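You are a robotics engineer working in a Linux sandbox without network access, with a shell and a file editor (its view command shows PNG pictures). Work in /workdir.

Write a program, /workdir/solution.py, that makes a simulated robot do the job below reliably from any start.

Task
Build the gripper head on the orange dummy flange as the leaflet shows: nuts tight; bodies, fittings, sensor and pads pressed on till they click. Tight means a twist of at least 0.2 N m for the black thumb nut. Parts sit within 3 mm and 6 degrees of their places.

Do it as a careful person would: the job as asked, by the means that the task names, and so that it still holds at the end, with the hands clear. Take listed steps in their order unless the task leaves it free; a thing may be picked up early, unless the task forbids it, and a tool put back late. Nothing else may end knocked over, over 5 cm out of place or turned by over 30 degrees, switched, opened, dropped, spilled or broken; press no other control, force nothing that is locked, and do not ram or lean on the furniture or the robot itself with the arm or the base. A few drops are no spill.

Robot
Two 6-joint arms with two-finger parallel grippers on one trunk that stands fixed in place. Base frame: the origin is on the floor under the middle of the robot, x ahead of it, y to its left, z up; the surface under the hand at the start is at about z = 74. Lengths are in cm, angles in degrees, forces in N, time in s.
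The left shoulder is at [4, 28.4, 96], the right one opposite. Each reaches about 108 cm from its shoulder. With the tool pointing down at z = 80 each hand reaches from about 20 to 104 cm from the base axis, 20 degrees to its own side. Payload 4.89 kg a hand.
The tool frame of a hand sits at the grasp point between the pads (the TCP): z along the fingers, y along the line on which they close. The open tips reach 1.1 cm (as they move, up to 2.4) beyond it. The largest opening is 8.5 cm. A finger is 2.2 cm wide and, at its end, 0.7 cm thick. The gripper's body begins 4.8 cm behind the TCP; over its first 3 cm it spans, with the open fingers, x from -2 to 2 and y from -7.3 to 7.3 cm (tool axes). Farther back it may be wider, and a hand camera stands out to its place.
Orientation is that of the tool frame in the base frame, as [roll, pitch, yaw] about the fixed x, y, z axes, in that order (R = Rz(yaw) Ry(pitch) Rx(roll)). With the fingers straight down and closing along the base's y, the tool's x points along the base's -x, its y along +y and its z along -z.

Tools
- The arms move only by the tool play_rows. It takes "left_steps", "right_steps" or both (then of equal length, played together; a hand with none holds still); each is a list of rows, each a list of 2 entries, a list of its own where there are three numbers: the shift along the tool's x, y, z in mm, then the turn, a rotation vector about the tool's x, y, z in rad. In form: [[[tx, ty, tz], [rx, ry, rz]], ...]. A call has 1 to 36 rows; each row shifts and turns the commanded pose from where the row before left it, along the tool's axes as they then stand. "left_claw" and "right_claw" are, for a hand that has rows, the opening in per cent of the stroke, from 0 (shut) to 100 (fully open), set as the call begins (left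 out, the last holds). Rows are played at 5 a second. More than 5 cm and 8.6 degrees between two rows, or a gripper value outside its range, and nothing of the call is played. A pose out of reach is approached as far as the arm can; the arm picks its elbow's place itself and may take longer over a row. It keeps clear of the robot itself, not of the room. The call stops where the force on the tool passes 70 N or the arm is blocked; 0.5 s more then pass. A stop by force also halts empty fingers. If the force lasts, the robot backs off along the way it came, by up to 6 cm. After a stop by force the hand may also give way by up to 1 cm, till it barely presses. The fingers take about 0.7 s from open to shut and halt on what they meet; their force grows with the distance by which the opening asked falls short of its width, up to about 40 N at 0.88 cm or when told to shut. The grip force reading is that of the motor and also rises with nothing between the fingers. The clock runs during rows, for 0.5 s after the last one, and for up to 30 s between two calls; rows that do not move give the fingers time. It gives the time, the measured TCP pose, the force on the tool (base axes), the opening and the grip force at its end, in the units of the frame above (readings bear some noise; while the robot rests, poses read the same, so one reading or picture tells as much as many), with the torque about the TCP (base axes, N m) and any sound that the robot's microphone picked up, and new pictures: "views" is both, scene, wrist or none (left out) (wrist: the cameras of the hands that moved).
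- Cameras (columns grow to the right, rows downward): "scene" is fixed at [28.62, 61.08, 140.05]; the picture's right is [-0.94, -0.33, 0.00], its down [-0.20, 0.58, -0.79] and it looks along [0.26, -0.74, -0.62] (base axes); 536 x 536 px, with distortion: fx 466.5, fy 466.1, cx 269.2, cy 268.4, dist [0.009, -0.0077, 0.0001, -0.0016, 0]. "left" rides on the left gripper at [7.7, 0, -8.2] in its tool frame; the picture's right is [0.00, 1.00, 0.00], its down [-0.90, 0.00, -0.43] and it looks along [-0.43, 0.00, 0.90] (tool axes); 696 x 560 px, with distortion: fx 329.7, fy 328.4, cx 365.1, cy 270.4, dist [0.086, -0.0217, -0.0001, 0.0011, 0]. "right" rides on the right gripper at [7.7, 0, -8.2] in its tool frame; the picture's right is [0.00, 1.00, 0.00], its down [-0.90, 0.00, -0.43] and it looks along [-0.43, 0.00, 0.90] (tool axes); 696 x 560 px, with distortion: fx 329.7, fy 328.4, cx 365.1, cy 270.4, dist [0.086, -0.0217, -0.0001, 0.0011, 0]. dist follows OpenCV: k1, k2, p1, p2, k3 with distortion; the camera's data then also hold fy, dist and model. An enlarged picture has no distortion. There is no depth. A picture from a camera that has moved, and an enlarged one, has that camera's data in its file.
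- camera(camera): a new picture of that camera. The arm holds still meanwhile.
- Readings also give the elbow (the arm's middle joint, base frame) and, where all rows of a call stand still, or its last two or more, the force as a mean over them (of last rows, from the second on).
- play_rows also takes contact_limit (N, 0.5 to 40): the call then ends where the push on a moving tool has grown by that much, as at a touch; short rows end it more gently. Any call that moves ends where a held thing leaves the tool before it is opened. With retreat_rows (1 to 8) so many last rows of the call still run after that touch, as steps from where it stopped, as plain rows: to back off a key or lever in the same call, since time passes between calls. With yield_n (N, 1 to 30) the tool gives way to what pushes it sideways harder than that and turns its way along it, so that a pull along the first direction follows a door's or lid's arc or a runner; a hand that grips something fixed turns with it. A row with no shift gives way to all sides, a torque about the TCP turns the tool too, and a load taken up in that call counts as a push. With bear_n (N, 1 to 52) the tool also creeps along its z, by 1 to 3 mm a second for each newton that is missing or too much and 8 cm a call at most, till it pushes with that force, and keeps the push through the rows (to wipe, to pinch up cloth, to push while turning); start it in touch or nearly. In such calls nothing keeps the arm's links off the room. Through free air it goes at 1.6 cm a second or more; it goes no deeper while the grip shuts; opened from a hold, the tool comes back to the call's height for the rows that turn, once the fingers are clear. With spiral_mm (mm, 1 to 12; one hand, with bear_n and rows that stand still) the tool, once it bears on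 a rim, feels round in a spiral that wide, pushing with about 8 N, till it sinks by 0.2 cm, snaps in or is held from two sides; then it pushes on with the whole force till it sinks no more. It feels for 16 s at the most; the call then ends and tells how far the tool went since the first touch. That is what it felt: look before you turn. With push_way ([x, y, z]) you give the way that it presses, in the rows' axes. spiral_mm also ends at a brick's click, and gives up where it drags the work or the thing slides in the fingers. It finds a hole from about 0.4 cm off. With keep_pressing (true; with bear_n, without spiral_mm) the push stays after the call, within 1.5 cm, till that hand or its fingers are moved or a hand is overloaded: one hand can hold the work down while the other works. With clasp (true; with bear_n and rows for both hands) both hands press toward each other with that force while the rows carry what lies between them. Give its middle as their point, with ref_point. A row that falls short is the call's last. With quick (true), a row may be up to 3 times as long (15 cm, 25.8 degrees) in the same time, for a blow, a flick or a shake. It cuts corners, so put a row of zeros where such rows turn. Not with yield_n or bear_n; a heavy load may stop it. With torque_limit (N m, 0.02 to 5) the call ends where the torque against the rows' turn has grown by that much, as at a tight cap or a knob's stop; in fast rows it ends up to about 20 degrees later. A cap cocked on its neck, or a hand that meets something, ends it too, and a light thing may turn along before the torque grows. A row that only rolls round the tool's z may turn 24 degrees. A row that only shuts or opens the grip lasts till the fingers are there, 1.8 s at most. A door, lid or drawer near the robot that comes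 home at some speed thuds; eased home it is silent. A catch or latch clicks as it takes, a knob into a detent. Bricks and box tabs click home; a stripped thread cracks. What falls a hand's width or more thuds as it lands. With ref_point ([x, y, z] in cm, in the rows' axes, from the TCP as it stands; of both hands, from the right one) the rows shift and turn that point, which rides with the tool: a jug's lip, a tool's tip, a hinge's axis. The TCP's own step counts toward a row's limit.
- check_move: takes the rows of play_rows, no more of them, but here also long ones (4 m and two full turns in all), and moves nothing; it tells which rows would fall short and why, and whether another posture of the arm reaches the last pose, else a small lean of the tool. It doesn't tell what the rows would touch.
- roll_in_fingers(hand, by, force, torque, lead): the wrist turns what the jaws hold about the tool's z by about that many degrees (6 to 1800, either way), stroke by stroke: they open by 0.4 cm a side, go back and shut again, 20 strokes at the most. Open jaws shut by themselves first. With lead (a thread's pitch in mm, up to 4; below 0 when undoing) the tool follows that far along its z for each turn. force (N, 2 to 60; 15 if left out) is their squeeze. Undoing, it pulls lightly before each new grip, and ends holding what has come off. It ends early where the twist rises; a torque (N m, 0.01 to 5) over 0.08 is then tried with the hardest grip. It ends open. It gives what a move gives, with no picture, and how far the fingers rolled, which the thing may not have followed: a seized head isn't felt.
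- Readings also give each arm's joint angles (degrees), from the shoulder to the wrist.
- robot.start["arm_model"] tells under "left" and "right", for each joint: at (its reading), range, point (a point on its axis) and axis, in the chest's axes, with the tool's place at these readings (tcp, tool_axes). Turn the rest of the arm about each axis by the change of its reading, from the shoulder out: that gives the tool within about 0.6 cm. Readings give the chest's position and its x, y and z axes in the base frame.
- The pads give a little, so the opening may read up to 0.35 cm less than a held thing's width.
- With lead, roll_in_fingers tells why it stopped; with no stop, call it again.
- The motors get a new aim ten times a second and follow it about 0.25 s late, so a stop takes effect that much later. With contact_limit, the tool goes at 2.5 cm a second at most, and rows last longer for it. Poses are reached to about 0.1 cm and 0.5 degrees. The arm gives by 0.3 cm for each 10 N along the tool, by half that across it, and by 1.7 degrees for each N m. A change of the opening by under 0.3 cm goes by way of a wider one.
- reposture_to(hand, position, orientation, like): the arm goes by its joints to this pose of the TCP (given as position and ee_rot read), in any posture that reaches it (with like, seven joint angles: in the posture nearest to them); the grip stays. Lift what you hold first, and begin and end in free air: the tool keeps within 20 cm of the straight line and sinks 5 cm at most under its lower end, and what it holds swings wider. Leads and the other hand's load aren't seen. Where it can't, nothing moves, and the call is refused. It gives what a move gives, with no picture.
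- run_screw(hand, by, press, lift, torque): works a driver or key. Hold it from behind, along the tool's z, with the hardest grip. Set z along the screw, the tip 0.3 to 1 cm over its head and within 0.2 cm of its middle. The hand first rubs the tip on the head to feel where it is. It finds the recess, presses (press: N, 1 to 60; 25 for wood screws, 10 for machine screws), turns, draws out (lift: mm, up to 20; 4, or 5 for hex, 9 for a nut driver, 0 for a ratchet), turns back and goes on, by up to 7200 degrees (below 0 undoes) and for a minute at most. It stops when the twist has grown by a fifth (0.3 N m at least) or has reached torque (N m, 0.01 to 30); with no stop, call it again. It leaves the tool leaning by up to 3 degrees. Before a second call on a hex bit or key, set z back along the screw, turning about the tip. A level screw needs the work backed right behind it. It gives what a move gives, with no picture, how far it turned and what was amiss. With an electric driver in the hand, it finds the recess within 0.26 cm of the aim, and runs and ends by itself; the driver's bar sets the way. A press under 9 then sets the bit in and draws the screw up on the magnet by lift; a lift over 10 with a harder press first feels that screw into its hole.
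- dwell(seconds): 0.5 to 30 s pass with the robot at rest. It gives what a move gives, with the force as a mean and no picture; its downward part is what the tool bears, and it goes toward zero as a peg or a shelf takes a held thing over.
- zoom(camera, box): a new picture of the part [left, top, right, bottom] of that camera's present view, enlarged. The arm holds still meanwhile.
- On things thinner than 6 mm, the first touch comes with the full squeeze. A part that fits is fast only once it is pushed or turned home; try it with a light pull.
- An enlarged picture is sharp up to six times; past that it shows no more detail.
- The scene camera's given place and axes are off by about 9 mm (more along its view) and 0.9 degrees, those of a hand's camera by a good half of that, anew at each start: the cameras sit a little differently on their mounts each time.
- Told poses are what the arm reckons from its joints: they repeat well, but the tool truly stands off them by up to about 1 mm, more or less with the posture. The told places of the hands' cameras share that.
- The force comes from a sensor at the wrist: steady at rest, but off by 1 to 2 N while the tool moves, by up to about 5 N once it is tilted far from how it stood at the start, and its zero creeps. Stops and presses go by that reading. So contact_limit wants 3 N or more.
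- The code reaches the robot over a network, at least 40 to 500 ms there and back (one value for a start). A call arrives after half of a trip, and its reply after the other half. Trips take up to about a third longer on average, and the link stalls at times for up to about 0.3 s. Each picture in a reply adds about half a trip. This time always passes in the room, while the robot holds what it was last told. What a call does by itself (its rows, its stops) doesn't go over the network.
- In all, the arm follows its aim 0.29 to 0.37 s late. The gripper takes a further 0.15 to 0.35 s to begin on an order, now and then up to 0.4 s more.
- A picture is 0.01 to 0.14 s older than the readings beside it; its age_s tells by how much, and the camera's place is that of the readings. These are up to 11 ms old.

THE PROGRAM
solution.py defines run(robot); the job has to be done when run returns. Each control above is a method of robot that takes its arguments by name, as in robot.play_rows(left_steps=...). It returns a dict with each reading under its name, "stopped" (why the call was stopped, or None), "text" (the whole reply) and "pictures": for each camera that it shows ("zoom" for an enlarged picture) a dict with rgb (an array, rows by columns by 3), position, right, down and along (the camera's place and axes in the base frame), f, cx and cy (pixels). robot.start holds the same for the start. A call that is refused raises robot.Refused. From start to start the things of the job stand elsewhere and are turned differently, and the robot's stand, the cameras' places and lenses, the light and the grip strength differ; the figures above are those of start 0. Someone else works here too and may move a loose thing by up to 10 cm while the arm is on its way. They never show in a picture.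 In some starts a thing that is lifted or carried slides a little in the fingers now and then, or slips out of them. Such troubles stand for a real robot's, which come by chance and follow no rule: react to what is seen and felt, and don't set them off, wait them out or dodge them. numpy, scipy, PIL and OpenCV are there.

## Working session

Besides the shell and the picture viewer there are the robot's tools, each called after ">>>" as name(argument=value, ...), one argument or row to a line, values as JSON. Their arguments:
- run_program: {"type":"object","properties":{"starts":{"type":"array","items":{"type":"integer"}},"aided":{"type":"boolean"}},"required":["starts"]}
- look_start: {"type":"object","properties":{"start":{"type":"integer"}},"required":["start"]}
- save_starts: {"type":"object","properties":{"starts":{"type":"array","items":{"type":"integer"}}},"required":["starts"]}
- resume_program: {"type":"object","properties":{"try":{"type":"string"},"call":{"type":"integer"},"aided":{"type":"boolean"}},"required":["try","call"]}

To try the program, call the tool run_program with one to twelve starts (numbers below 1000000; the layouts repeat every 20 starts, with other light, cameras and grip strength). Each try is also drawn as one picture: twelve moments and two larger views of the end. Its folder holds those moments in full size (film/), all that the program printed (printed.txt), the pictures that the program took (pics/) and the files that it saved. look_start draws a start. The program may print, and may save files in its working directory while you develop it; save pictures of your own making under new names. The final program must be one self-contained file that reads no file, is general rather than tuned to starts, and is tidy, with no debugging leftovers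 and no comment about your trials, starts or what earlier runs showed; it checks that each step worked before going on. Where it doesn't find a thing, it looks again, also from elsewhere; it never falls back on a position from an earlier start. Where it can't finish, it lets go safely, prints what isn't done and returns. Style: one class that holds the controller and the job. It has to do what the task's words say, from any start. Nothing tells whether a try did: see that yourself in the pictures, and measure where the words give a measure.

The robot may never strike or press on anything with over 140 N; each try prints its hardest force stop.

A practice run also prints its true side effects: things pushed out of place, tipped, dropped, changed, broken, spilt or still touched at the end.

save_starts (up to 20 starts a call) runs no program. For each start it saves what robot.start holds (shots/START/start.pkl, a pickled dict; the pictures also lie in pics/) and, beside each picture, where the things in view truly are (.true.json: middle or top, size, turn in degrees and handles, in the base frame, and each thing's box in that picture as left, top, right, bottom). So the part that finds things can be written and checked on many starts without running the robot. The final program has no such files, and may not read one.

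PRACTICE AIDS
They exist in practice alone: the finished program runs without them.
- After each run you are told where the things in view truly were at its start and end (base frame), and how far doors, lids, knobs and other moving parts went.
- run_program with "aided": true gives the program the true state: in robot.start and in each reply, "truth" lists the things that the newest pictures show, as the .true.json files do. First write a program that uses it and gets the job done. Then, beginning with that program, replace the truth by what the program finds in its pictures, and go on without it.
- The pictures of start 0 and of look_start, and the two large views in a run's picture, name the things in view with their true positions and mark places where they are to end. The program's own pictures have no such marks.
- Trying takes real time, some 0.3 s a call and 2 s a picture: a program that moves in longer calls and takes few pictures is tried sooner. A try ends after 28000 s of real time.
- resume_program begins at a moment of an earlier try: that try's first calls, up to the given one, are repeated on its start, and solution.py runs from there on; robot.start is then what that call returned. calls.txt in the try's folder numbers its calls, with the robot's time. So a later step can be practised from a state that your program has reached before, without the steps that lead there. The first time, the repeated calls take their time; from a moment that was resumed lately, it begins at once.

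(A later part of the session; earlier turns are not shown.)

View /workdir/v/a.png

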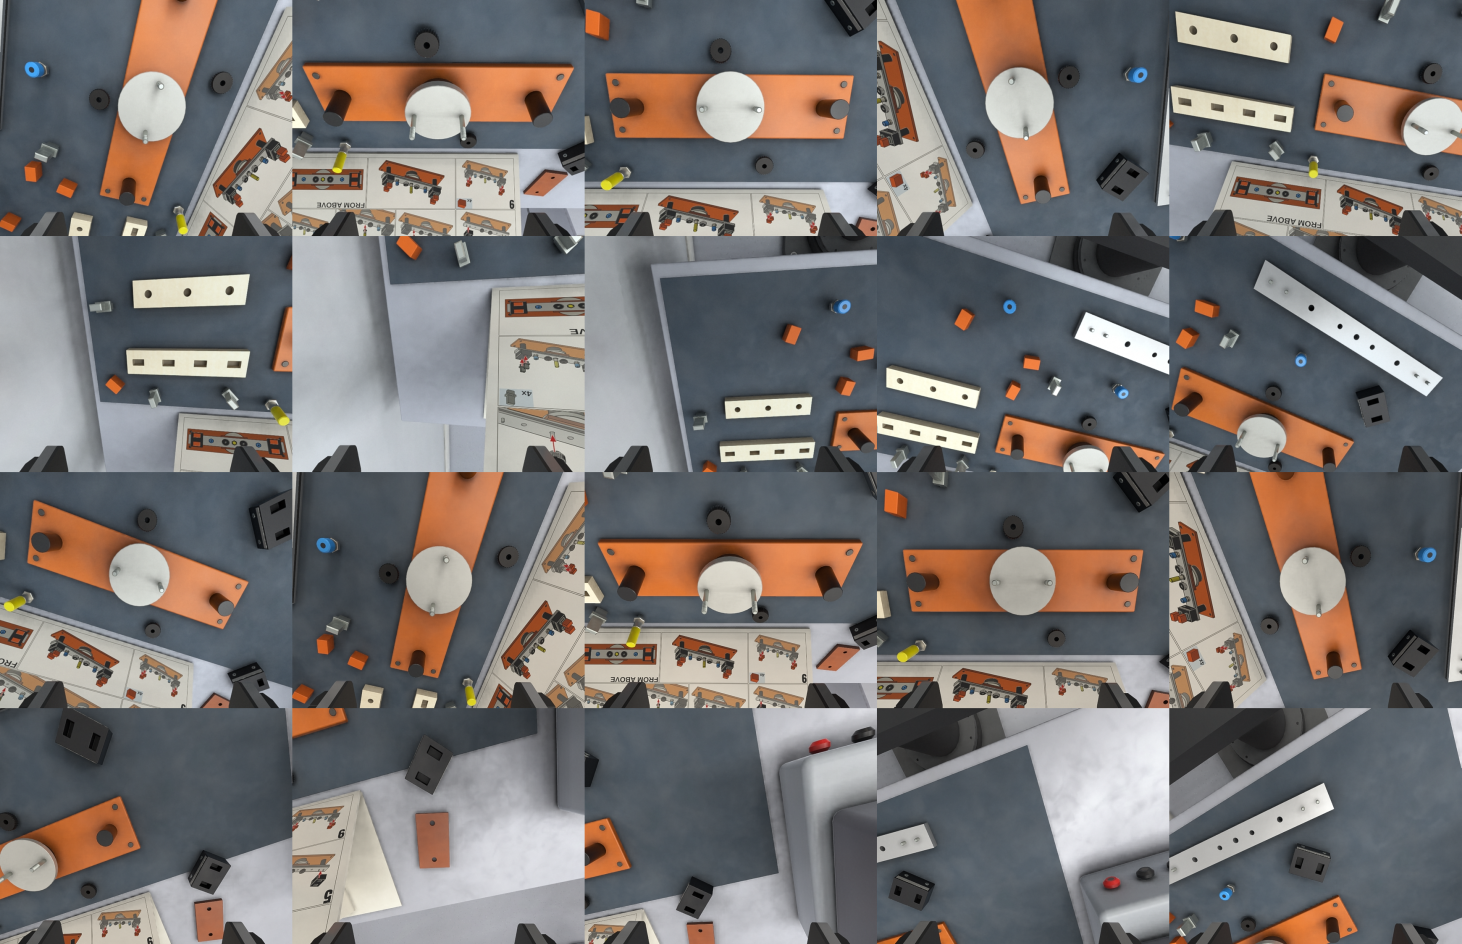

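>>> run_program(
  starts=[20,23,25,26,27,28,29,30,33,34,35,38],
)

```text
start 20: the program ran to its end; ended at 77 s after 42 calls; force stops 0; side effects: none; picture: runs/007_start20/film.png
truly, at the start (base frame, cm): brown adapter plate middle [62.3, 13.3, 74.6], turned -90.0 degrees; gripper beam middle [43.6, -7.2, 75.3], turned 70.0 degrees; steel jaw middle [49.9, -42.2, 76.5], turned -103.0 degrees; steel jaw middle [42.7, -31.4, 76.5], turned -115.0 degrees; steel jaw middle [54.8, -18.3, 76.5], turned -74.0 degrees; steel jaw middle [47.7, -30.4, 76.5], turned 169.0 degrees; black thumb nut middle [39.7, 19.2, 74.9], turned 64.0 degrees; black gripper body middle [49.6, 17.4, 75.7], turned -6.0 degrees; blue air fitting middle [84.5, -43.5, 75.9], turned -142.0 degrees; orange finger pad middle [69.3, -9.0, 75.3], turned 48.0 degrees; orange finger pad middle [52.1, -24.6, 75.3], turned 15.0 degrees; black thumb nut middle [55.1, 3.6, 74.9], turned 54.0 degrees; black gripper body middle [77.7, 14.6, 75.5], turned -171.0 degrees; blue air fitting middle [77.5, -40.2, 75.9], turned 85.0 degrees; orange finger pad middle [46.8, -49.3, 75.3], turned 66.0 degrees; orange finger pad middle [70.7, -40.4, 75.3], turned 41.0 degrees
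truly, at the end (base frame, cm): brown adapter plate middle [62.3, 13.3, 74.6], turned -90.0 degrees; gripper beam middle [43.6, -7.2, 75.3], turned 70.0 degrees; steel jaw middle [49.9, -42.2, 76.5], turned -103.0 degrees; steel jaw middle [42.7, -31.4, 76.5], turned -115.0 degrees; steel jaw middle [54.8, -18.3, 76.5], turned -74.0 degrees; steel jaw middle [47.7, -30.4, 76.5], turned 169.0 degrees; black thumb nut middle [39.7, 19.2, 74.9], turned 64.0 degrees; black gripper body middle [49.6, 17.4, 75.7], turned -6.0 degrees; blue air fitting middle [84.5, -43.5, 75.9], turned -142.0 degrees; orange finger pad middle [69.3, -9.0, 75.3], turned 48.0 degrees; orange finger pad middle [52.1, -24.6, 75.3], turned 15.0 degrees; black thumb nut middle [55.1, 3.6, 74.9], turned 54.0 degrees; black gripper body middle [77.7, 14.6, 75.5], turned -171.0 degrees; blue air fitting middle [77.5, -40.2, 75.9], turned 85.0 degrees; orange finger pad middle [46.8, -49.3, 75.3], turned 66.0 degrees; orange finger pad middle [70.7, -40.4, 75.3], turned 41.0 degrees
right 4 [ 61.959 -12.664  74.221] 0.06 [-0.26   0.267 -0.398 -0.007  0.008  0.   ] 0.51
left 4 [ 61.988 -12.064  74.175] 0.21 [ 0.214  0.596 -0.016  0.005  0.001 -0.005] 0.93
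cpu 4.761673734

start 23: the program ran to its end; ended at 76 s after 42 calls; force stops 0; side effects: none; picture: runs/007_start23/film.png
truly, at the start (base frame, cm): brown adapter plate middle [88.5, 14.3, 74.4], turned -41.0 degrees; gripper beam middle [55.5, -11.6, 75.3], turned -82.0 degrees; steel jaw middle [46.9, -31.0, 76.5], turned -6.0 degrees; steel jaw middle [75.8, -20.7, 76.5], turned -57.0 degrees; steel jaw middle [74.0, -28.2, 76.5], turned 113.0 degrees; steel jaw middle [74.9, -36.1, 76.5], turned -75.0 degrees; black thumb nut middle [63.4, 10.6, 74.9], turned 140.0 degrees; black gripper body middle [49.8, 11.9, 75.7], turned -156.0 degrees; blue air fitting middle [45.8, -22.5, 76.1], turned -61.0 degrees; orange finger pad middle [51.5, -43.6, 75.3], turned 55.0 degrees; orange finger pad middle [74.0, -47.3, 75.3], turned 14.0 degrees; black thumb nut middle [69.3, 16.4, 74.9], turned 19.0 degrees; black gripper body middle [52.6, 32.8, 75.5], turned 38.0 degrees; blue air fitting middle [60.7, -52.8, 76.1], turned 67.0 degrees; orange finger pad middle [66.6, -33.8, 75.3], turned -48.0 degrees; orange finger pad middle [42.3, -32.7, 75.3], turned -48.0 degrees
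truly, at the end (base frame, cm): brown adapter plate middle [88.5, 14.3, 74.4], turned -41.0 degrees; gripper beam middle [55.5, -11.6, 75.3], turned -82.0 degrees; steel jaw middle [46.9, -31.0, 76.5], turned -6.0 degrees; steel jaw middle [75.8, -20.7, 76.5], turned -57.0 degrees; steel jaw middle [74.0, -28.2, 76.5], turned 113.0 degrees; steel jaw middle [74.9, -36.1, 76.5], turned -75.0 degrees; black thumb nut middle [63.4, 10.6, 74.9], turned 140.0 degrees; black gripper body middle [49.8, 11.9, 75.7], turned -156.0 degrees; blue air fitting middle [45.8, -22.5, 76.1], turned -61.0 degrees; orange finger pad middle [51.5, -43.6, 75.3], turned 55.0 degrees; orange finger pad middle [74.0, -47.3, 75.3], turned 14.0 degrees; black thumb nut middle [69.3, 16.4, 74.9], turned 19.0 degrees; black gripper body middle [52.6, 32.8, 75.5], turned 38.0 degrees; blue air fitting middle [60.7, -52.8, 76.1], turned 67.0 degrees; orange finger pad middle [66.6, -33.8, 75.3], turned -48.0 degrees; orange finger pad middle [42.3, -32.7, 75.3], turned -48.0 degrees
right 4 [ 67.003 -11.983  74.171] -0.18 [-0.641 -0.439  0.189  0.005  0.001 -0.003] 0.92
left 4 [ 67.091 -11.951  74.276] -0.2 [ 0.421  0.224  0.552 -0.    -0.006 -0.003] 0.91
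cpu 4.982853736

start 25: the program ran to its end; ended at 74 s after 42 calls; force stops 0; side effects: none; picture: runs/007_start25/film.png
truly, at the start (base frame, cm): brown adapter plate middle [57.6, 10.2, 74.6], turned 121.0 degrees; gripper beam middle [57.7, -13.9, 75.3], turned -83.0 degrees; steel jaw middle [50.5, -27.5, 76.5], turned -29.0 degrees; steel jaw middle [69.1, -43.9, 76.5], turned -37.0 degrees; steel jaw middle [63.7, -53.1, 76.5], turned 156.0 degrees; steel jaw middle [58.2, -42.9, 76.5], turned 140.0 degrees; black thumb nut middle [72.4, 15.6, 74.9], turned 13.0 degrees; black gripper body middle [78.2, 7.4, 75.7], turned -60.0 degrees; blue air fitting middle [59.6, -38.4, 76.1], turned 52.0 degrees; orange finger pad middle [78.6, -18.9, 75.3], turned 107.0 degrees; orange finger pad middle [58.5, -50.0, 75.3], turned -73.0 degrees; black thumb nut middle [71.5, 9.4, 74.9], turned 55.0 degrees; black gripper body middle [49.7, -4.5, 75.7], turned 169.0 degrees; blue air fitting middle [65.1, -6.5, 76.1], turned 22.0 degrees; orange finger pad middle [59.8, -33.6, 75.3], turned 54.0 degrees; orange finger pad middle [66.4, -18.0, 75.3], turned 15.0 degrees
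truly, at the end (base frame, cm): brown adapter plate middle [57.6, 10.2, 74.6], turned 121.0 degrees; gripper beam middle [57.7, -13.9, 75.3], turned -83.0 degrees; steel jaw middle [50.5, -27.5, 76.5], turned -29.0 degrees; steel jaw middle [69.1, -43.9, 76.5], turned -37.0 degrees; steel jaw middle [63.7, -53.1, 76.5], turned 156.0 degrees; steel jaw middle [58.2, -42.9, 76.5], turned 140.0 degrees; black thumb nut middle [72.4, 15.6, 74.9], turned 13.0 degrees; black gripper body middle [78.2, 7.4, 75.7], turned -60.0 degrees; blue air fitting middle [59.6, -38.4, 76.1], turned 52.0 degrees; orange finger pad middle [78.6, -18.9, 75.3], turned 107.0 degrees; orange finger pad middle [58.5, -50.0, 75.3], turned -73.0 degrees; black thumb nut middle [71.5, 9.4, 74.9], turned 55.0 degrees; black gripper body middle [49.7, -4.5, 75.7], turned 169.0 degrees; blue air fitting middle [65.1, -6.5, 76.1], turned 22.0 degrees; orange finger pad middle [59.8, -33.6, 75.3], turned 54.0 degrees; orange finger pad middle [66.4, -18.0, 75.3], turned 15.0 degrees
right 4 [ 71.795 -12.826  74.277] 1.79 [ 0.1   -1.542 -1.02  -0.064  0.002 -0.023] 0.21
left 4 [ 71.954 -12.03   74.165] -0.11 [ 0.589 -0.518 -0.626  0.     0.007  0.007] 0.92
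cpu 4.846058614

start 26: the program ran to its end; ended at 77 s after 42 calls; force stops 0; side effects: none; picture: runs/007_start26/film.png
truly, at the start (base frame, cm): brown adapter plate middle [70.5, 12.5, 74.6], turned 145.0 degrees; gripper beam middle [48.3, -15.7, 75.3], turned -90.0 degrees; steel jaw middle [43.4, -29.1, 76.5], turned -14.0 degrees; steel jaw middle [39.9, -35.0, 76.5], turned 179.0 degrees; steel jaw middle [69.7, -28.6, 76.5], turned 18.0 degrees; steel jaw middle [77.4, -44.9, 76.3], turned -105.0 degrees; black thumb nut middle [54.1, -10.6, 74.9], turned -41.0 degrees; black gripper body middle [46.9, 9.3, 75.7], turned 16.0 degrees; blue air fitting middle [54.3, -21.4, 76.1], turned 157.0 degrees; orange finger pad middle [44.0, -39.9, 75.3], turned -166.0 degrees; orange finger pad middle [48.3, -40.0, 75.3], turned 119.0 degrees; black thumb nut middle [60.0, 20.1, 74.9], turned -170.0 degrees; black gripper body middle [49.6, 20.3, 75.7], turned 152.0 degrees; blue air fitting middle [41.1, -16.7, 76.1], turned -153.0 degrees; orange finger pad middle [53.8, -26.2, 75.3], turned 50.0 degrees; orange finger pad middle [45.5, -44.6, 75.3], turned 46.0 degrees
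truly, at the end (base frame, cm): brown adapter plate middle [70.5, 12.5, 74.6], turned 145.0 degrees; gripper beam middle [48.3, -15.7, 75.3], turned -90.0 degrees; steel jaw middle [43.4, -29.1, 76.5], turned -14.0 degrees; steel jaw middle [39.9, -35.0, 76.5], turned 179.0 degrees; steel jaw middle [69.7, -28.6, 76.5], turned 18.0 degrees; steel jaw middle [77.4, -44.9, 76.3], turned -105.0 degrees; black thumb nut middle [54.1, -10.6, 74.9], turned -41.0 degrees; black gripper body middle [46.9, 9.3, 75.7], turned 16.0 degrees; blue air fitting middle [54.3, -21.4, 76.1], turned 157.0 degrees; orange finger pad middle [44.0, -39.9, 75.3], turned -166.0 degrees; orange finger pad middle [48.3, -40.0, 75.3], turned 119.0 degrees; black thumb nut middle [60.0, 20.1, 74.9], turned -170.0 degrees; black gripper body middle [49.6, 20.3, 75.7], turned 152.0 degrees; blue air fitting middle [41.1, -16.7, 76.1], turned -153.0 degrees; orange finger pad middle [53.8, -26.2, 75.3], turned 50.0 degrees; orange finger pad middle [45.5, -44.6, 75.3], turned 46.0 degrees
right 4 [ 62.113 -11.964  74.341] 0.1 [ 0.243  0.03  -0.885  0.011  0.003  0.   ] 0.92
left 4 [ 61.976 -12.06   74.2  ] 0.17 [-0.306  0.136 -0.028 -0.006  0.007  0.006] 0.9
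cpu 4.822837397

start 27: the program ran to its end; ended at 73 s after 42 calls; force stops 0; side effects: none; picture: runs/007_start27/film.png
truly, at the start (base frame, cm): brown adapter plate middle [49.5, 15.6, 74.6], turned 54.0 degrees; gripper beam middle [58.7, -17.0, 75.3], turned 98.0 degrees; steel jaw middle [80.6, -42.8, 76.5], turned -135.0 degrees; steel jaw middle [58.9, -39.6, 76.5], turned 33.0 degrees; steel jaw middle [79.8, -11.1, 76.5], turned -49.0 degrees; steel jaw middle [54.5, -43.1, 76.5], turned -55.0 degrees; black thumb nut middle [65.9, -6.0, 74.9], turned 156.0 degrees; black gripper body middle [55.9, 5.7, 75.7], turned 36.0 degrees; blue air fitting middle [68.8, -34.4, 76.1], turned -31.0 degrees; orange finger pad middle [51.0, -12.3, 75.3], turned -163.0 degrees; orange finger pad middle [54.6, -35.1, 75.3], turned 47.0 degrees; black thumb nut middle [70.6, 1.2, 74.9], turned -48.0 degrees; black gripper body middle [71.7, 7.6, 75.7], turned -116.0 degrees; blue air fitting middle [59.8, -53.4, 76.1], turned -101.0 degrees; orange finger pad middle [54.4, -54.1, 75.3], turned 48.0 degrees; orange finger pad middle [72.1, -56.0, 75.3], turned -4.0 degrees
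truly, at the end (base frame, cm): brown adapter plate middle [49.5, 15.6, 74.6], turned 54.0 degrees; gripper beam middle [58.7, -17.0, 75.3], turned 98.0 degrees; steel jaw middle [80.6, -42.8, 76.5], turned -135.0 degrees; steel jaw middle [58.9, -39.6, 76.5], turned 33.0 degrees; steel jaw middle [79.8, -11.1, 76.5], turned -49.0 degrees; steel jaw middle [54.5, -43.1, 76.5], turned -55.0 degrees; black thumb nut middle [65.9, -6.0, 74.9], turned 156.0 degrees; black gripper body middle [55.9, 5.7, 75.7], turned 36.0 degrees; blue air fitting middle [68.8, -34.4, 76.1], turned -31.0 degrees; orange finger pad middle [51.0, -12.3, 75.3], turned -163.0 degrees; orange finger pad middle [54.6, -35.1, 75.3], turned 47.0 degrees; black thumb nut middle [70.6, 1.2, 74.9], turned -48.0 degrees; black gripper body middle [71.7, 7.6, 75.7], turned -116.0 degrees; blue air fitting middle [59.8, -53.4, 76.1], turned -101.0 degrees; orange finger pad middle [54.4, -54.1, 75.3], turned 48.0 degrees; orange finger pad middle [72.1, -56.0, 75.3], turned -4.0 degrees
right 4 [ 72.117 -17.08   74.321] 0.25 [ 0.096 -0.37  -0.231 -0.007  0.01  -0.006] 0.93
left 4 [ 72.095 -16.976  74.216] 0.09 [-0.016 -0.055 -0.08  -0.013  0.    -0.004] 0.91
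cpu 4.645875263

start 28: the program ran to its end; ended at 78 s after 42 calls; force stops 0; side effects: none; picture: runs/007_start28/film.png
truly, at the start (base frame, cm): brown adapter plate middle [48.9, 16.2, 74.6], turned -11.0 degrees; gripper beam middle [54.5, -15.2, 75.3], turned 89.0 degrees; steel jaw middle [67.0, -33.2, 76.5], turned -175.0 degrees; steel jaw middle [71.7, -55.5, 76.5], turned -55.0 degrees; steel jaw middle [48.4, -58.7, 76.5], turned 98.0 degrees; steel jaw middle [69.2, -29.3, 76.5], turned 23.0 degrees; black thumb nut middle [73.5, 0.3, 74.8], turned -68.0 degrees; black gripper body middle [46.5, 4.3, 75.7], turned 71.0 degrees; blue air fitting middle [51.2, -50.4, 76.1], turned 98.0 degrees; orange finger pad middle [69.1, -21.6, 75.3], turned -143.0 degrees; orange finger pad middle [58.9, -59.8, 75.3], turned 35.0 degrees; black thumb nut middle [58.6, 12.7, 74.9], turned -83.0 degrees; black gripper body middle [64.0, 0.8, 75.7], turned 24.0 degrees; blue air fitting middle [84.4, -55.8, 75.9], turned -63.0 degrees; orange finger pad middle [50.3, -44.0, 75.3], turned 82.0 degrees; orange finger pad middle [59.3, -54.8, 75.3], turned 127.0 degrees
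truly, at the end (base frame, cm): brown adapter plate middle [48.9, 16.2, 74.6], turned -11.0 degrees; gripper beam middle [54.5, -15.2, 75.3], turned 89.0 degrees; steel jaw middle [67.0, -33.2, 76.5], turned -175.0 degrees; steel jaw middle [71.7, -55.5, 76.5], turned -55.0 degrees; steel jaw middle [48.4, -58.7, 76.5], turned 98.0 degrees; steel jaw middle [69.2, -29.3, 76.5], turned 23.0 degrees; black thumb nut middle [73.5, 0.3, 74.8], turned -68.0 degrees; black gripper body middle [46.5, 4.3, 75.7], turned 71.0 degrees; blue air fitting middle [51.2, -50.4, 76.1], turned 98.0 degrees; orange finger pad middle [69.1, -21.6, 75.3], turned -143.0 degrees; orange finger pad middle [58.9, -59.8, 75.3], turned 35.0 degrees; black thumb nut middle [58.6, 12.7, 74.9], turned -83.0 degrees; black gripper body middle [64.0, 0.8, 75.7], turned 24.0 degrees; blue air fitting middle [84.4, -55.8, 75.9], turned -63.0 degrees; orange finger pad middle [50.3, -44.0, 75.3], turned 82.0 degrees; orange finger pad middle [59.3, -54.8, 75.3], turned 127.0 degrees
right 4 [ 61.976 -21.961  74.159] 0.11 [ 0.296  0.25   0.015  0.002 -0.005 -0.006] 0.92
left 4 [ 61.914 -22.051  74.218] 0.03 [-0.652  0.189 -0.111  0.004  0.002 -0.007] 0.91
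cpu 4.751453588

start 29: the program ran to its end; ended at 71 s after 42 calls; force stops 0; side effects: none; picture: runs/007_start29/film.png
truly, at the start (base frame, cm): brown adapter plate middle [54.3, 26.6, 74.6], turned 128.0 degrees; gripper beam middle [56.7, -9.9, 75.3], turned -56.0 degrees; steel jaw middle [91.8, -48.8, 76.3], turned -118.0 degrees; steel jaw middle [60.6, -35.3, 76.5], turned 49.0 degrees; steel jaw middle [51.2, -29.4, 76.5], turned -71.0 degrees; steel jaw middle [79.2, -14.4, 76.5], turned 51.0 degrees; black thumb nut middle [90.0, 9.2, 74.7], turned -34.0 degrees; black gripper body middle [61.8, 10.9, 75.7], turned -137.0 degrees; blue air fitting middle [56.8, -28.7, 76.1], turned 16.0 degrees; orange finger pad middle [48.5, -37.9, 75.3], turned 31.0 degrees; orange finger pad middle [71.8, -51.5, 75.3], turned 58.0 degrees; black thumb nut middle [72.9, 11.5, 74.9], turned 90.0 degrees; black gripper body middle [52.2, 16.4, 75.7], turned 137.0 degrees; blue air fitting middle [80.4, -28.9, 76.1], turned -31.0 degrees; orange finger pad middle [64.0, -27.0, 75.3], turned 4.0 degrees; orange finger pad middle [70.7, -31.4, 75.3], turned -4.0 degrees
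truly, at the end (base frame, cm): brown adapter plate middle [54.3, 26.6, 74.6], turned 128.0 degrees; gripper beam middle [56.7, -9.9, 75.3], turned -56.0 degrees; steel jaw middle [91.8, -48.8, 76.3], turned -118.0 degrees; steel jaw middle [60.6, -35.3, 76.5], turned 49.0 degrees; steel jaw middle [51.2, -29.4, 76.5], turned -71.0 degrees; steel jaw middle [79.2, -14.4, 76.5], turned 51.0 degrees; black thumb nut middle [90.0, 9.2, 74.7], turned -34.0 degrees; black gripper body middle [61.8, 10.9, 75.7], turned -137.0 degrees; blue air fitting middle [56.8, -28.7, 76.1], turned 16.0 degrees; orange finger pad middle [48.5, -37.9, 75.3], turned 31.0 degrees; orange finger pad middle [71.8, -51.5, 75.3], turned 58.0 degrees; black thumb nut middle [72.9, 11.5, 74.9], turned 90.0 degrees; black gripper body middle [52.2, 16.4, 75.7], turned 137.0 degrees; blue air fitting middle [80.4, -28.9, 76.1], turned -31.0 degrees; orange finger pad middle [64.0, -27.0, 75.3], turned 4.0 degrees; orange finger pad middle [70.7, -31.4, 75.3], turned -4.0 degrees
right 4 [ 71.932 -12.111  74.099] -0.0 [-0.115 -0.238 -0.277  0.006 -0.001 -0.001] 0.94
left 4 [ 71.989 -12.008  74.207] 0.03 [ 0.373 -0.259 -0.88   0.002  0.004  0.   ] 0.93
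cpu 4.674098515

start 30: the program ran to its end; ended at 80 s after 42 calls; force stops 0; side effects: none; picture: runs/007_start30/film.png
truly, at the start (base frame, cm): brown adapter plate middle [69.0, 9.3, 74.6], turned 91.0 degrees; gripper beam middle [54.1, -38.8, 75.3], turned -83.0 degrees; steel jaw middle [63.1, -39.9, 76.5], turned -139.0 degrees; steel jaw middle [84.8, -9.8, 76.5], turned 128.0 degrees; steel jaw middle [84.5, -27.5, 76.5], turned 29.0 degrees; steel jaw middle [67.8, -23.3, 76.5], turned 79.0 degrees; black thumb nut middle [85.1, -3.5, 74.9], turned -51.0 degrees; black gripper body middle [61.9, -2.8, 75.7], turned -163.0 degrees; blue air fitting middle [69.1, -49.0, 76.1], turned -168.0 degrees; orange finger pad middle [65.4, -12.4, 75.3], turned 124.0 degrees; orange finger pad middle [83.7, -45.4, 75.3], turned 108.0 degrees; black thumb nut middle [86.1, 7.0, 74.9], turned 55.0 degrees; black gripper body middle [57.0, 19.6, 75.7], turned 147.0 degrees; blue air fitting middle [64.8, -30.3, 76.1], turned -31.0 degrees; orange finger pad middle [55.0, -11.7, 75.3], turned 15.0 degrees; orange finger pad middle [62.6, -34.3, 75.3], turned -19.0 degrees
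truly, at the end (base frame, cm): brown adapter plate middle [69.0, 9.3, 74.6], turned 91.0 degrees; gripper beam middle [54.1, -38.8, 75.3], turned -83.0 degrees; steel jaw middle [63.1, -39.9, 76.5], turned -139.0 degrees; steel jaw middle [84.8, -9.8, 76.5], turned 128.0 degrees; steel jaw middle [84.5, -27.5, 76.5], turned 29.0 degrees; steel jaw middle [67.8, -23.3, 76.5], turned 79.0 degrees; black thumb nut middle [85.1, -3.5, 74.9], turned -51.0 degrees; black gripper body middle [61.9, -2.8, 75.7], turned -163.0 degrees; blue air fitting middle [69.1, -49.0, 76.1], turned -168.0 degrees; orange finger pad middle [65.4, -12.4, 75.3], turned 124.0 degrees; orange finger pad middle [83.7, -45.4, 75.3], turned 108.0 degrees; black thumb nut middle [86.1, 7.0, 74.9], turned 55.0 degrees; black gripper body middle [57.0, 19.6, 75.7], turned 147.0 degrees; blue air fitting middle [64.8, -30.3, 76.1], turned -31.0 degrees; orange finger pad middle [55.0, -11.7, 75.3], turned 15.0 degrees; orange finger pad middle [62.6, -34.3, 75.3], turned -19.0 degrees
right 4 [ 76.959 -11.99   74.189] 0.09 [-0.079  0.131  0.394  0.003  0.009  0.001] 0.93
left 4 [ 76.926 -12.022  74.232] -0.1 [ 0.437  0.75   0.379 -0.006 -0.01  -0.002] 0.94
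cpu 4.748875171

start 33: the program ran to its end; ended at 80 s after 42 calls; force stops 0; side effects: none; picture: runs/007_start33/film.png
truly, at the start (base frame, cm): brown adapter plate middle [49.2, 27.1, 74.6], turned -18.0 degrees; gripper beam middle [53.6, -10.8, 75.3], turned -90.0 degrees; steel jaw middle [66.4, -32.3, 76.5], turned -136.0 degrees; steel jaw middle [59.4, -5.5, 76.5], turned -67.0 degrees; steel jaw middle [48.0, -26.1, 76.5], turned 102.0 degrees; steel jaw middle [64.2, -49.7, 76.5], turned 44.0 degrees; black thumb nut middle [65.8, 16.0, 74.9], turned 164.0 degrees; black gripper body middle [46.8, -5.3, 75.7], turned -73.0 degrees; blue air fitting middle [49.4, -39.0, 76.1], turned 5.0 degrees; orange finger pad middle [55.2, -50.7, 75.3], turned -41.0 degrees; orange finger pad middle [54.2, -35.1, 75.3], turned 162.0 degrees; black thumb nut middle [72.9, -7.8, 74.9], turned -20.0 degrees; black gripper body middle [54.7, 15.2, 75.7], turned -31.0 degrees; blue air fitting middle [56.6, -43.5, 75.0], turned -90.0 degrees; orange finger pad middle [61.1, -15.8, 75.3], turned 10.0 degrees; orange finger pad middle [45.7, -15.8, 75.3], turned 97.0 degrees
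truly, at the end (base frame, cm): brown adapter plate middle [49.2, 27.1, 74.6], turned -18.0 degrees; gripper beam middle [53.6, -10.8, 75.3], turned -90.0 degrees; steel jaw middle [66.4, -32.3, 76.5], turned -136.0 degrees; steel jaw middle [59.4, -5.5, 76.5], turned -67.0 degrees; steel jaw middle [48.0, -26.1, 76.5], turned 102.0 degrees; steel jaw middle [64.2, -49.7, 76.5], turned 44.0 degrees; black thumb nut middle [65.8, 16.0, 74.9], turned 164.0 degrees; black gripper body middle [46.8, -5.3, 75.7], turned -73.0 degrees; blue air fitting middle [49.4, -39.0, 76.1], turned 5.0 degrees; orange finger pad middle [55.2, -50.7, 75.3], turned -41.0 degrees; orange finger pad middle [54.2, -35.1, 75.3], turned 162.0 degrees; black thumb nut middle [72.9, -7.8, 74.9], turned -20.0 degrees; black gripper body middle [54.7, 15.2, 75.7], turned -31.0 degrees; blue air fitting middle [56.6, -43.5, 75.0], turned -90.0 degrees; orange finger pad middle [61.1, -15.8, 75.3], turned 10.0 degrees; orange finger pad middle [45.7, -15.8, 75.3], turned 97.0 degrees
right 4 [ 67.053 -12.053  74.223] 0.03 [ 0.12   0.417  0.306  0.01  -0.002  0.001] 0.93
left 4 [ 67.058 -11.99   74.198] -0.08 [-0.096 -0.01  -0.487  0.002  0.014 -0.002] 0.92
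cpu 4.5540161

start 34: the program ran to its end; ended at 82 s after 42 calls; force stops 0; side effects: none; picture: runs/007_start34/film.png
truly, at the start (base frame, cm): brown adapter plate middle [31.7, 18.1, 74.6], turned -177.0 degrees; gripper beam middle [32.9, -3.9, 75.3], turned -96.0 degrees; steel jaw middle [29.0, -33.0, 76.5], turned 156.0 degrees; steel jaw middle [32.5, -25.4, 76.5], turned -80.0 degrees; steel jaw middle [42.3, -22.9, 76.5], turned -110.0 degrees; steel jaw middle [31.4, -39.2, 76.5], turned -144.0 degrees; black thumb nut middle [26.1, 3.0, 74.9], turned -173.0 degrees; black gripper body middle [45.1, 23.6, 75.7], turned 62.0 degrees; blue air fitting middle [26.7, -28.5, 76.1], turned -92.0 degrees; orange finger pad middle [33.7, -30.8, 75.3], turned 146.0 degrees; orange finger pad middle [53.1, -20.0, 75.3], turned 92.0 degrees; black thumb nut middle [25.0, 12.3, 74.9], turned 110.0 degrees; black gripper body middle [43.7, 8.8, 75.7], turned -142.0 degrees; blue air fitting middle [27.1, -38.5, 76.1], turned 32.0 degrees; orange finger pad middle [54.0, -30.7, 75.3], turned -69.0 degrees; orange finger pad middle [43.4, -46.3, 75.3], turned 90.0 degrees
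truly, at the end (base frame, cm): brown adapter plate middle [31.7, 18.1, 74.6], turned -177.0 degrees; gripper beam middle [32.9, -3.9, 75.3], turned -96.0 degrees; steel jaw middle [29.0, -33.0, 76.5], turned 156.0 degrees; steel jaw middle [32.5, -25.4, 76.5], turned -80.0 degrees; steel jaw middle [42.3, -22.9, 76.5], turned -110.0 degrees; steel jaw middle [31.4, -39.2, 76.5], turned -144.0 degrees; black thumb nut middle [26.1, 3.0, 74.9], turned -173.0 degrees; black gripper body middle [45.1, 23.6, 75.7], turned 62.0 degrees; blue air fitting middle [26.7, -28.5, 76.1], turned -92.0 degrees; orange finger pad middle [33.7, -30.8, 75.3], turned 146.0 degrees; orange finger pad middle [53.1, -20.0, 75.3], turned 92.0 degrees; black thumb nut middle [25.0, 12.3, 74.9], turned 110.0 degrees; black gripper body middle [43.7, 8.8, 75.7], turned -142.0 degrees; blue air fitting middle [27.1, -38.5, 76.1], turned 32.0 degrees; orange finger pad middle [54.0, -30.7, 75.3], turned -69.0 degrees; orange finger pad middle [43.4, -46.3, 75.3], turned 90.0 degrees
right 4 [ 46.968 -11.987  74.234] 0.13 [ 0.145 -0.056 -0.178 -0.002  0.     0.002] 0.91
left 4 [ 46.902 -12.007  74.222] 0.44 [ 0.096 -0.121  0.324  0.002  0.01  -0.002] 0.9
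cpu 4.4007654

start 35: the program ran to its end; ended at 73 s after 42 calls; force stops 0; side effects: none; picture: runs/007_start35/film.png
truly, at the start (base frame, cm): brown adapter plate middle [51.6, 15.7, 74.6], turned -118.0 degrees; gripper beam middle [48.4, -11.7, 75.3], turned -89.0 degrees; steel jaw middle [54.3, -29.6, 76.5], turned 66.0 degrees; steel jaw middle [53.9, -11.8, 76.5], turned 53.0 degrees; steel jaw middle [45.6, -33.0, 76.5], turned 47.0 degrees; steel jaw middle [43.1, -25.4, 76.5], turned 93.0 degrees; black thumb nut middle [41.6, 3.8, 74.9], turned 144.0 degrees; black gripper body middle [55.1, -3.2, 75.7], turned 5.0 degrees; blue air fitting middle [50.5, -34.4, 76.1], turned -58.0 degrees; orange finger pad middle [72.4, -46.0, 75.3], turned -175.0 degrees; orange finger pad middle [50.6, -43.9, 75.3], turned 148.0 degrees; black thumb nut middle [35.9, 14.5, 74.8], turned -1.0 degrees; black gripper body middle [66.1, 13.5, 75.7], turned -161.0 degrees; blue air fitting middle [70.4, -39.1, 76.1], turned -150.0 degrees; orange finger pad middle [40.4, -47.0, 75.3], turned 144.0 degrees; orange finger pad middle [47.3, -48.5, 75.3], turned 139.0 degrees
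truly, at the end (base frame, cm): brown adapter plate middle [51.6, 15.7, 74.6], turned -118.0 degrees; gripper beam middle [48.4, -11.7, 75.3], turned -89.0 degrees; steel jaw middle [54.3, -29.6, 76.5], turned 66.0 degrees; steel jaw middle [53.9, -11.8, 76.5], turned 53.0 degrees; steel jaw middle [45.6, -33.0, 76.5], turned 47.0 degrees; steel jaw middle [43.1, -25.4, 76.5], turned 93.0 degrees; black thumb nut middle [41.6, 3.8, 74.9], turned 144.0 degrees; black gripper body middle [55.1, -3.2, 75.7], turned 5.0 degrees; blue air fitting middle [50.5, -34.4, 76.1], turned -58.0 degrees; orange finger pad middle [72.4, -46.0, 75.3], turned -175.0 degrees; orange finger pad middle [50.6, -43.9, 75.3], turned 148.0 degrees; black thumb nut middle [35.9, 14.5, 74.8], turned -1.0 degrees; black gripper body middle [66.1, 13.5, 75.7], turned -161.0 degrees; blue air fitting middle [70.4, -39.1, 76.1], turned -150.0 degrees; orange finger pad middle [40.4, -47.0, 75.3], turned 144.0 degrees; orange finger pad middle [47.3, -48.5, 75.3], turned 139.0 degrees
right 4 [ 62.009 -11.917  74.192] -0.06 [ 4.800e-02  2.500e-02  1.023e+00 -1.000e-03  5.000e-03 -1.000e-03] 0.9
left 4 [ 62.004 -11.951  74.173] 0.13 [-0.203  0.003 -1.021  0.009  0.002  0.002] 0.9
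cpu 4.603381174

start 38: the program ran to its end; ended at 73 s after 42 calls; force stops 0; side effects: none; picture: runs/007_start38/film.png
truly, at the start (base frame, cm): brown adapter plate middle [78.4, 9.5, 74.6], turned -169.0 degrees; gripper beam middle [62.0, -18.4, 75.3], turned -89.0 degrees; steel jaw middle [55.0, -33.5, 76.5], turned -138.0 degrees; steel jaw middle [60.6, -45.6, 76.5], turned -134.0 degrees; steel jaw middle [70.0, -30.3, 76.5], turned -112.0 degrees; steel jaw middle [91.2, -53.5, 76.3], turned 28.0 degrees; black thumb nut middle [68.1, -5.6, 74.9], turned -29.0 degrees; black gripper body middle [69.5, -14.2, 75.7], turned -172.0 degrees; blue air fitting middle [64.2, -51.8, 76.1], turned 159.0 degrees; orange finger pad middle [86.7, -49.1, 75.3], turned 89.0 degrees; orange finger pad middle [65.5, -41.6, 75.3], turned 166.0 degrees; black thumb nut middle [83.3, -9.7, 74.9], turned 27.0 degrees; black gripper body middle [67.6, 23.4, 75.6], turned 10.0 degrees; blue air fitting middle [85.3, -43.4, 76.1], turned 6.0 degrees; orange finger pad middle [65.8, -45.5, 75.3], turned -58.0 degrees; orange finger pad middle [68.6, -54.5, 75.3], turned -44.0 degrees
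truly, at the end (base frame, cm): brown adapter plate middle [78.4, 9.5, 74.6], turned -169.0 degrees; gripper beam middle [62.0, -18.4, 75.3], turned -89.0 degrees; steel jaw middle [55.0, -33.5, 76.5], turned -138.0 degrees; steel jaw middle [60.6, -45.6, 76.5], turned -134.0 degrees; steel jaw middle [70.0, -30.3, 76.5], turned -112.0 degrees; steel jaw middle [91.2, -53.5, 76.3], turned 28.0 degrees; black thumb nut middle [68.1, -5.6, 74.9], turned -29.0 degrees; black gripper body middle [69.5, -14.2, 75.7], turned -172.0 degrees; blue air fitting middle [64.2, -51.8, 76.1], turned 159.0 degrees; orange finger pad middle [86.7, -49.1, 75.3], turned 89.0 degrees; orange finger pad middle [65.5, -41.6, 75.3], turned 166.0 degrees; black thumb nut middle [83.3, -9.7, 74.9], turned 27.0 degrees; black gripper body middle [67.6, 23.4, 75.6], turned 10.0 degrees; blue air fitting middle [85.3, -43.4, 76.1], turned 6.0 degrees; orange finger pad middle [65.8, -45.5, 75.3], turned -58.0 degrees; orange finger pad middle [68.6, -54.5, 75.3], turned -44.0 degrees
right 4 [ 76.992 -18.535  74.173] -0.08 [-0.106  0.254  0.405  0.016  0.021  0.002] 0.41
left 4 [ 77.026 -17.009  74.143] 0.07 [ 0.43   0.114  0.682 -0.008 -0.008 -0.   ] 0.93
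cpu 4.517970531
```

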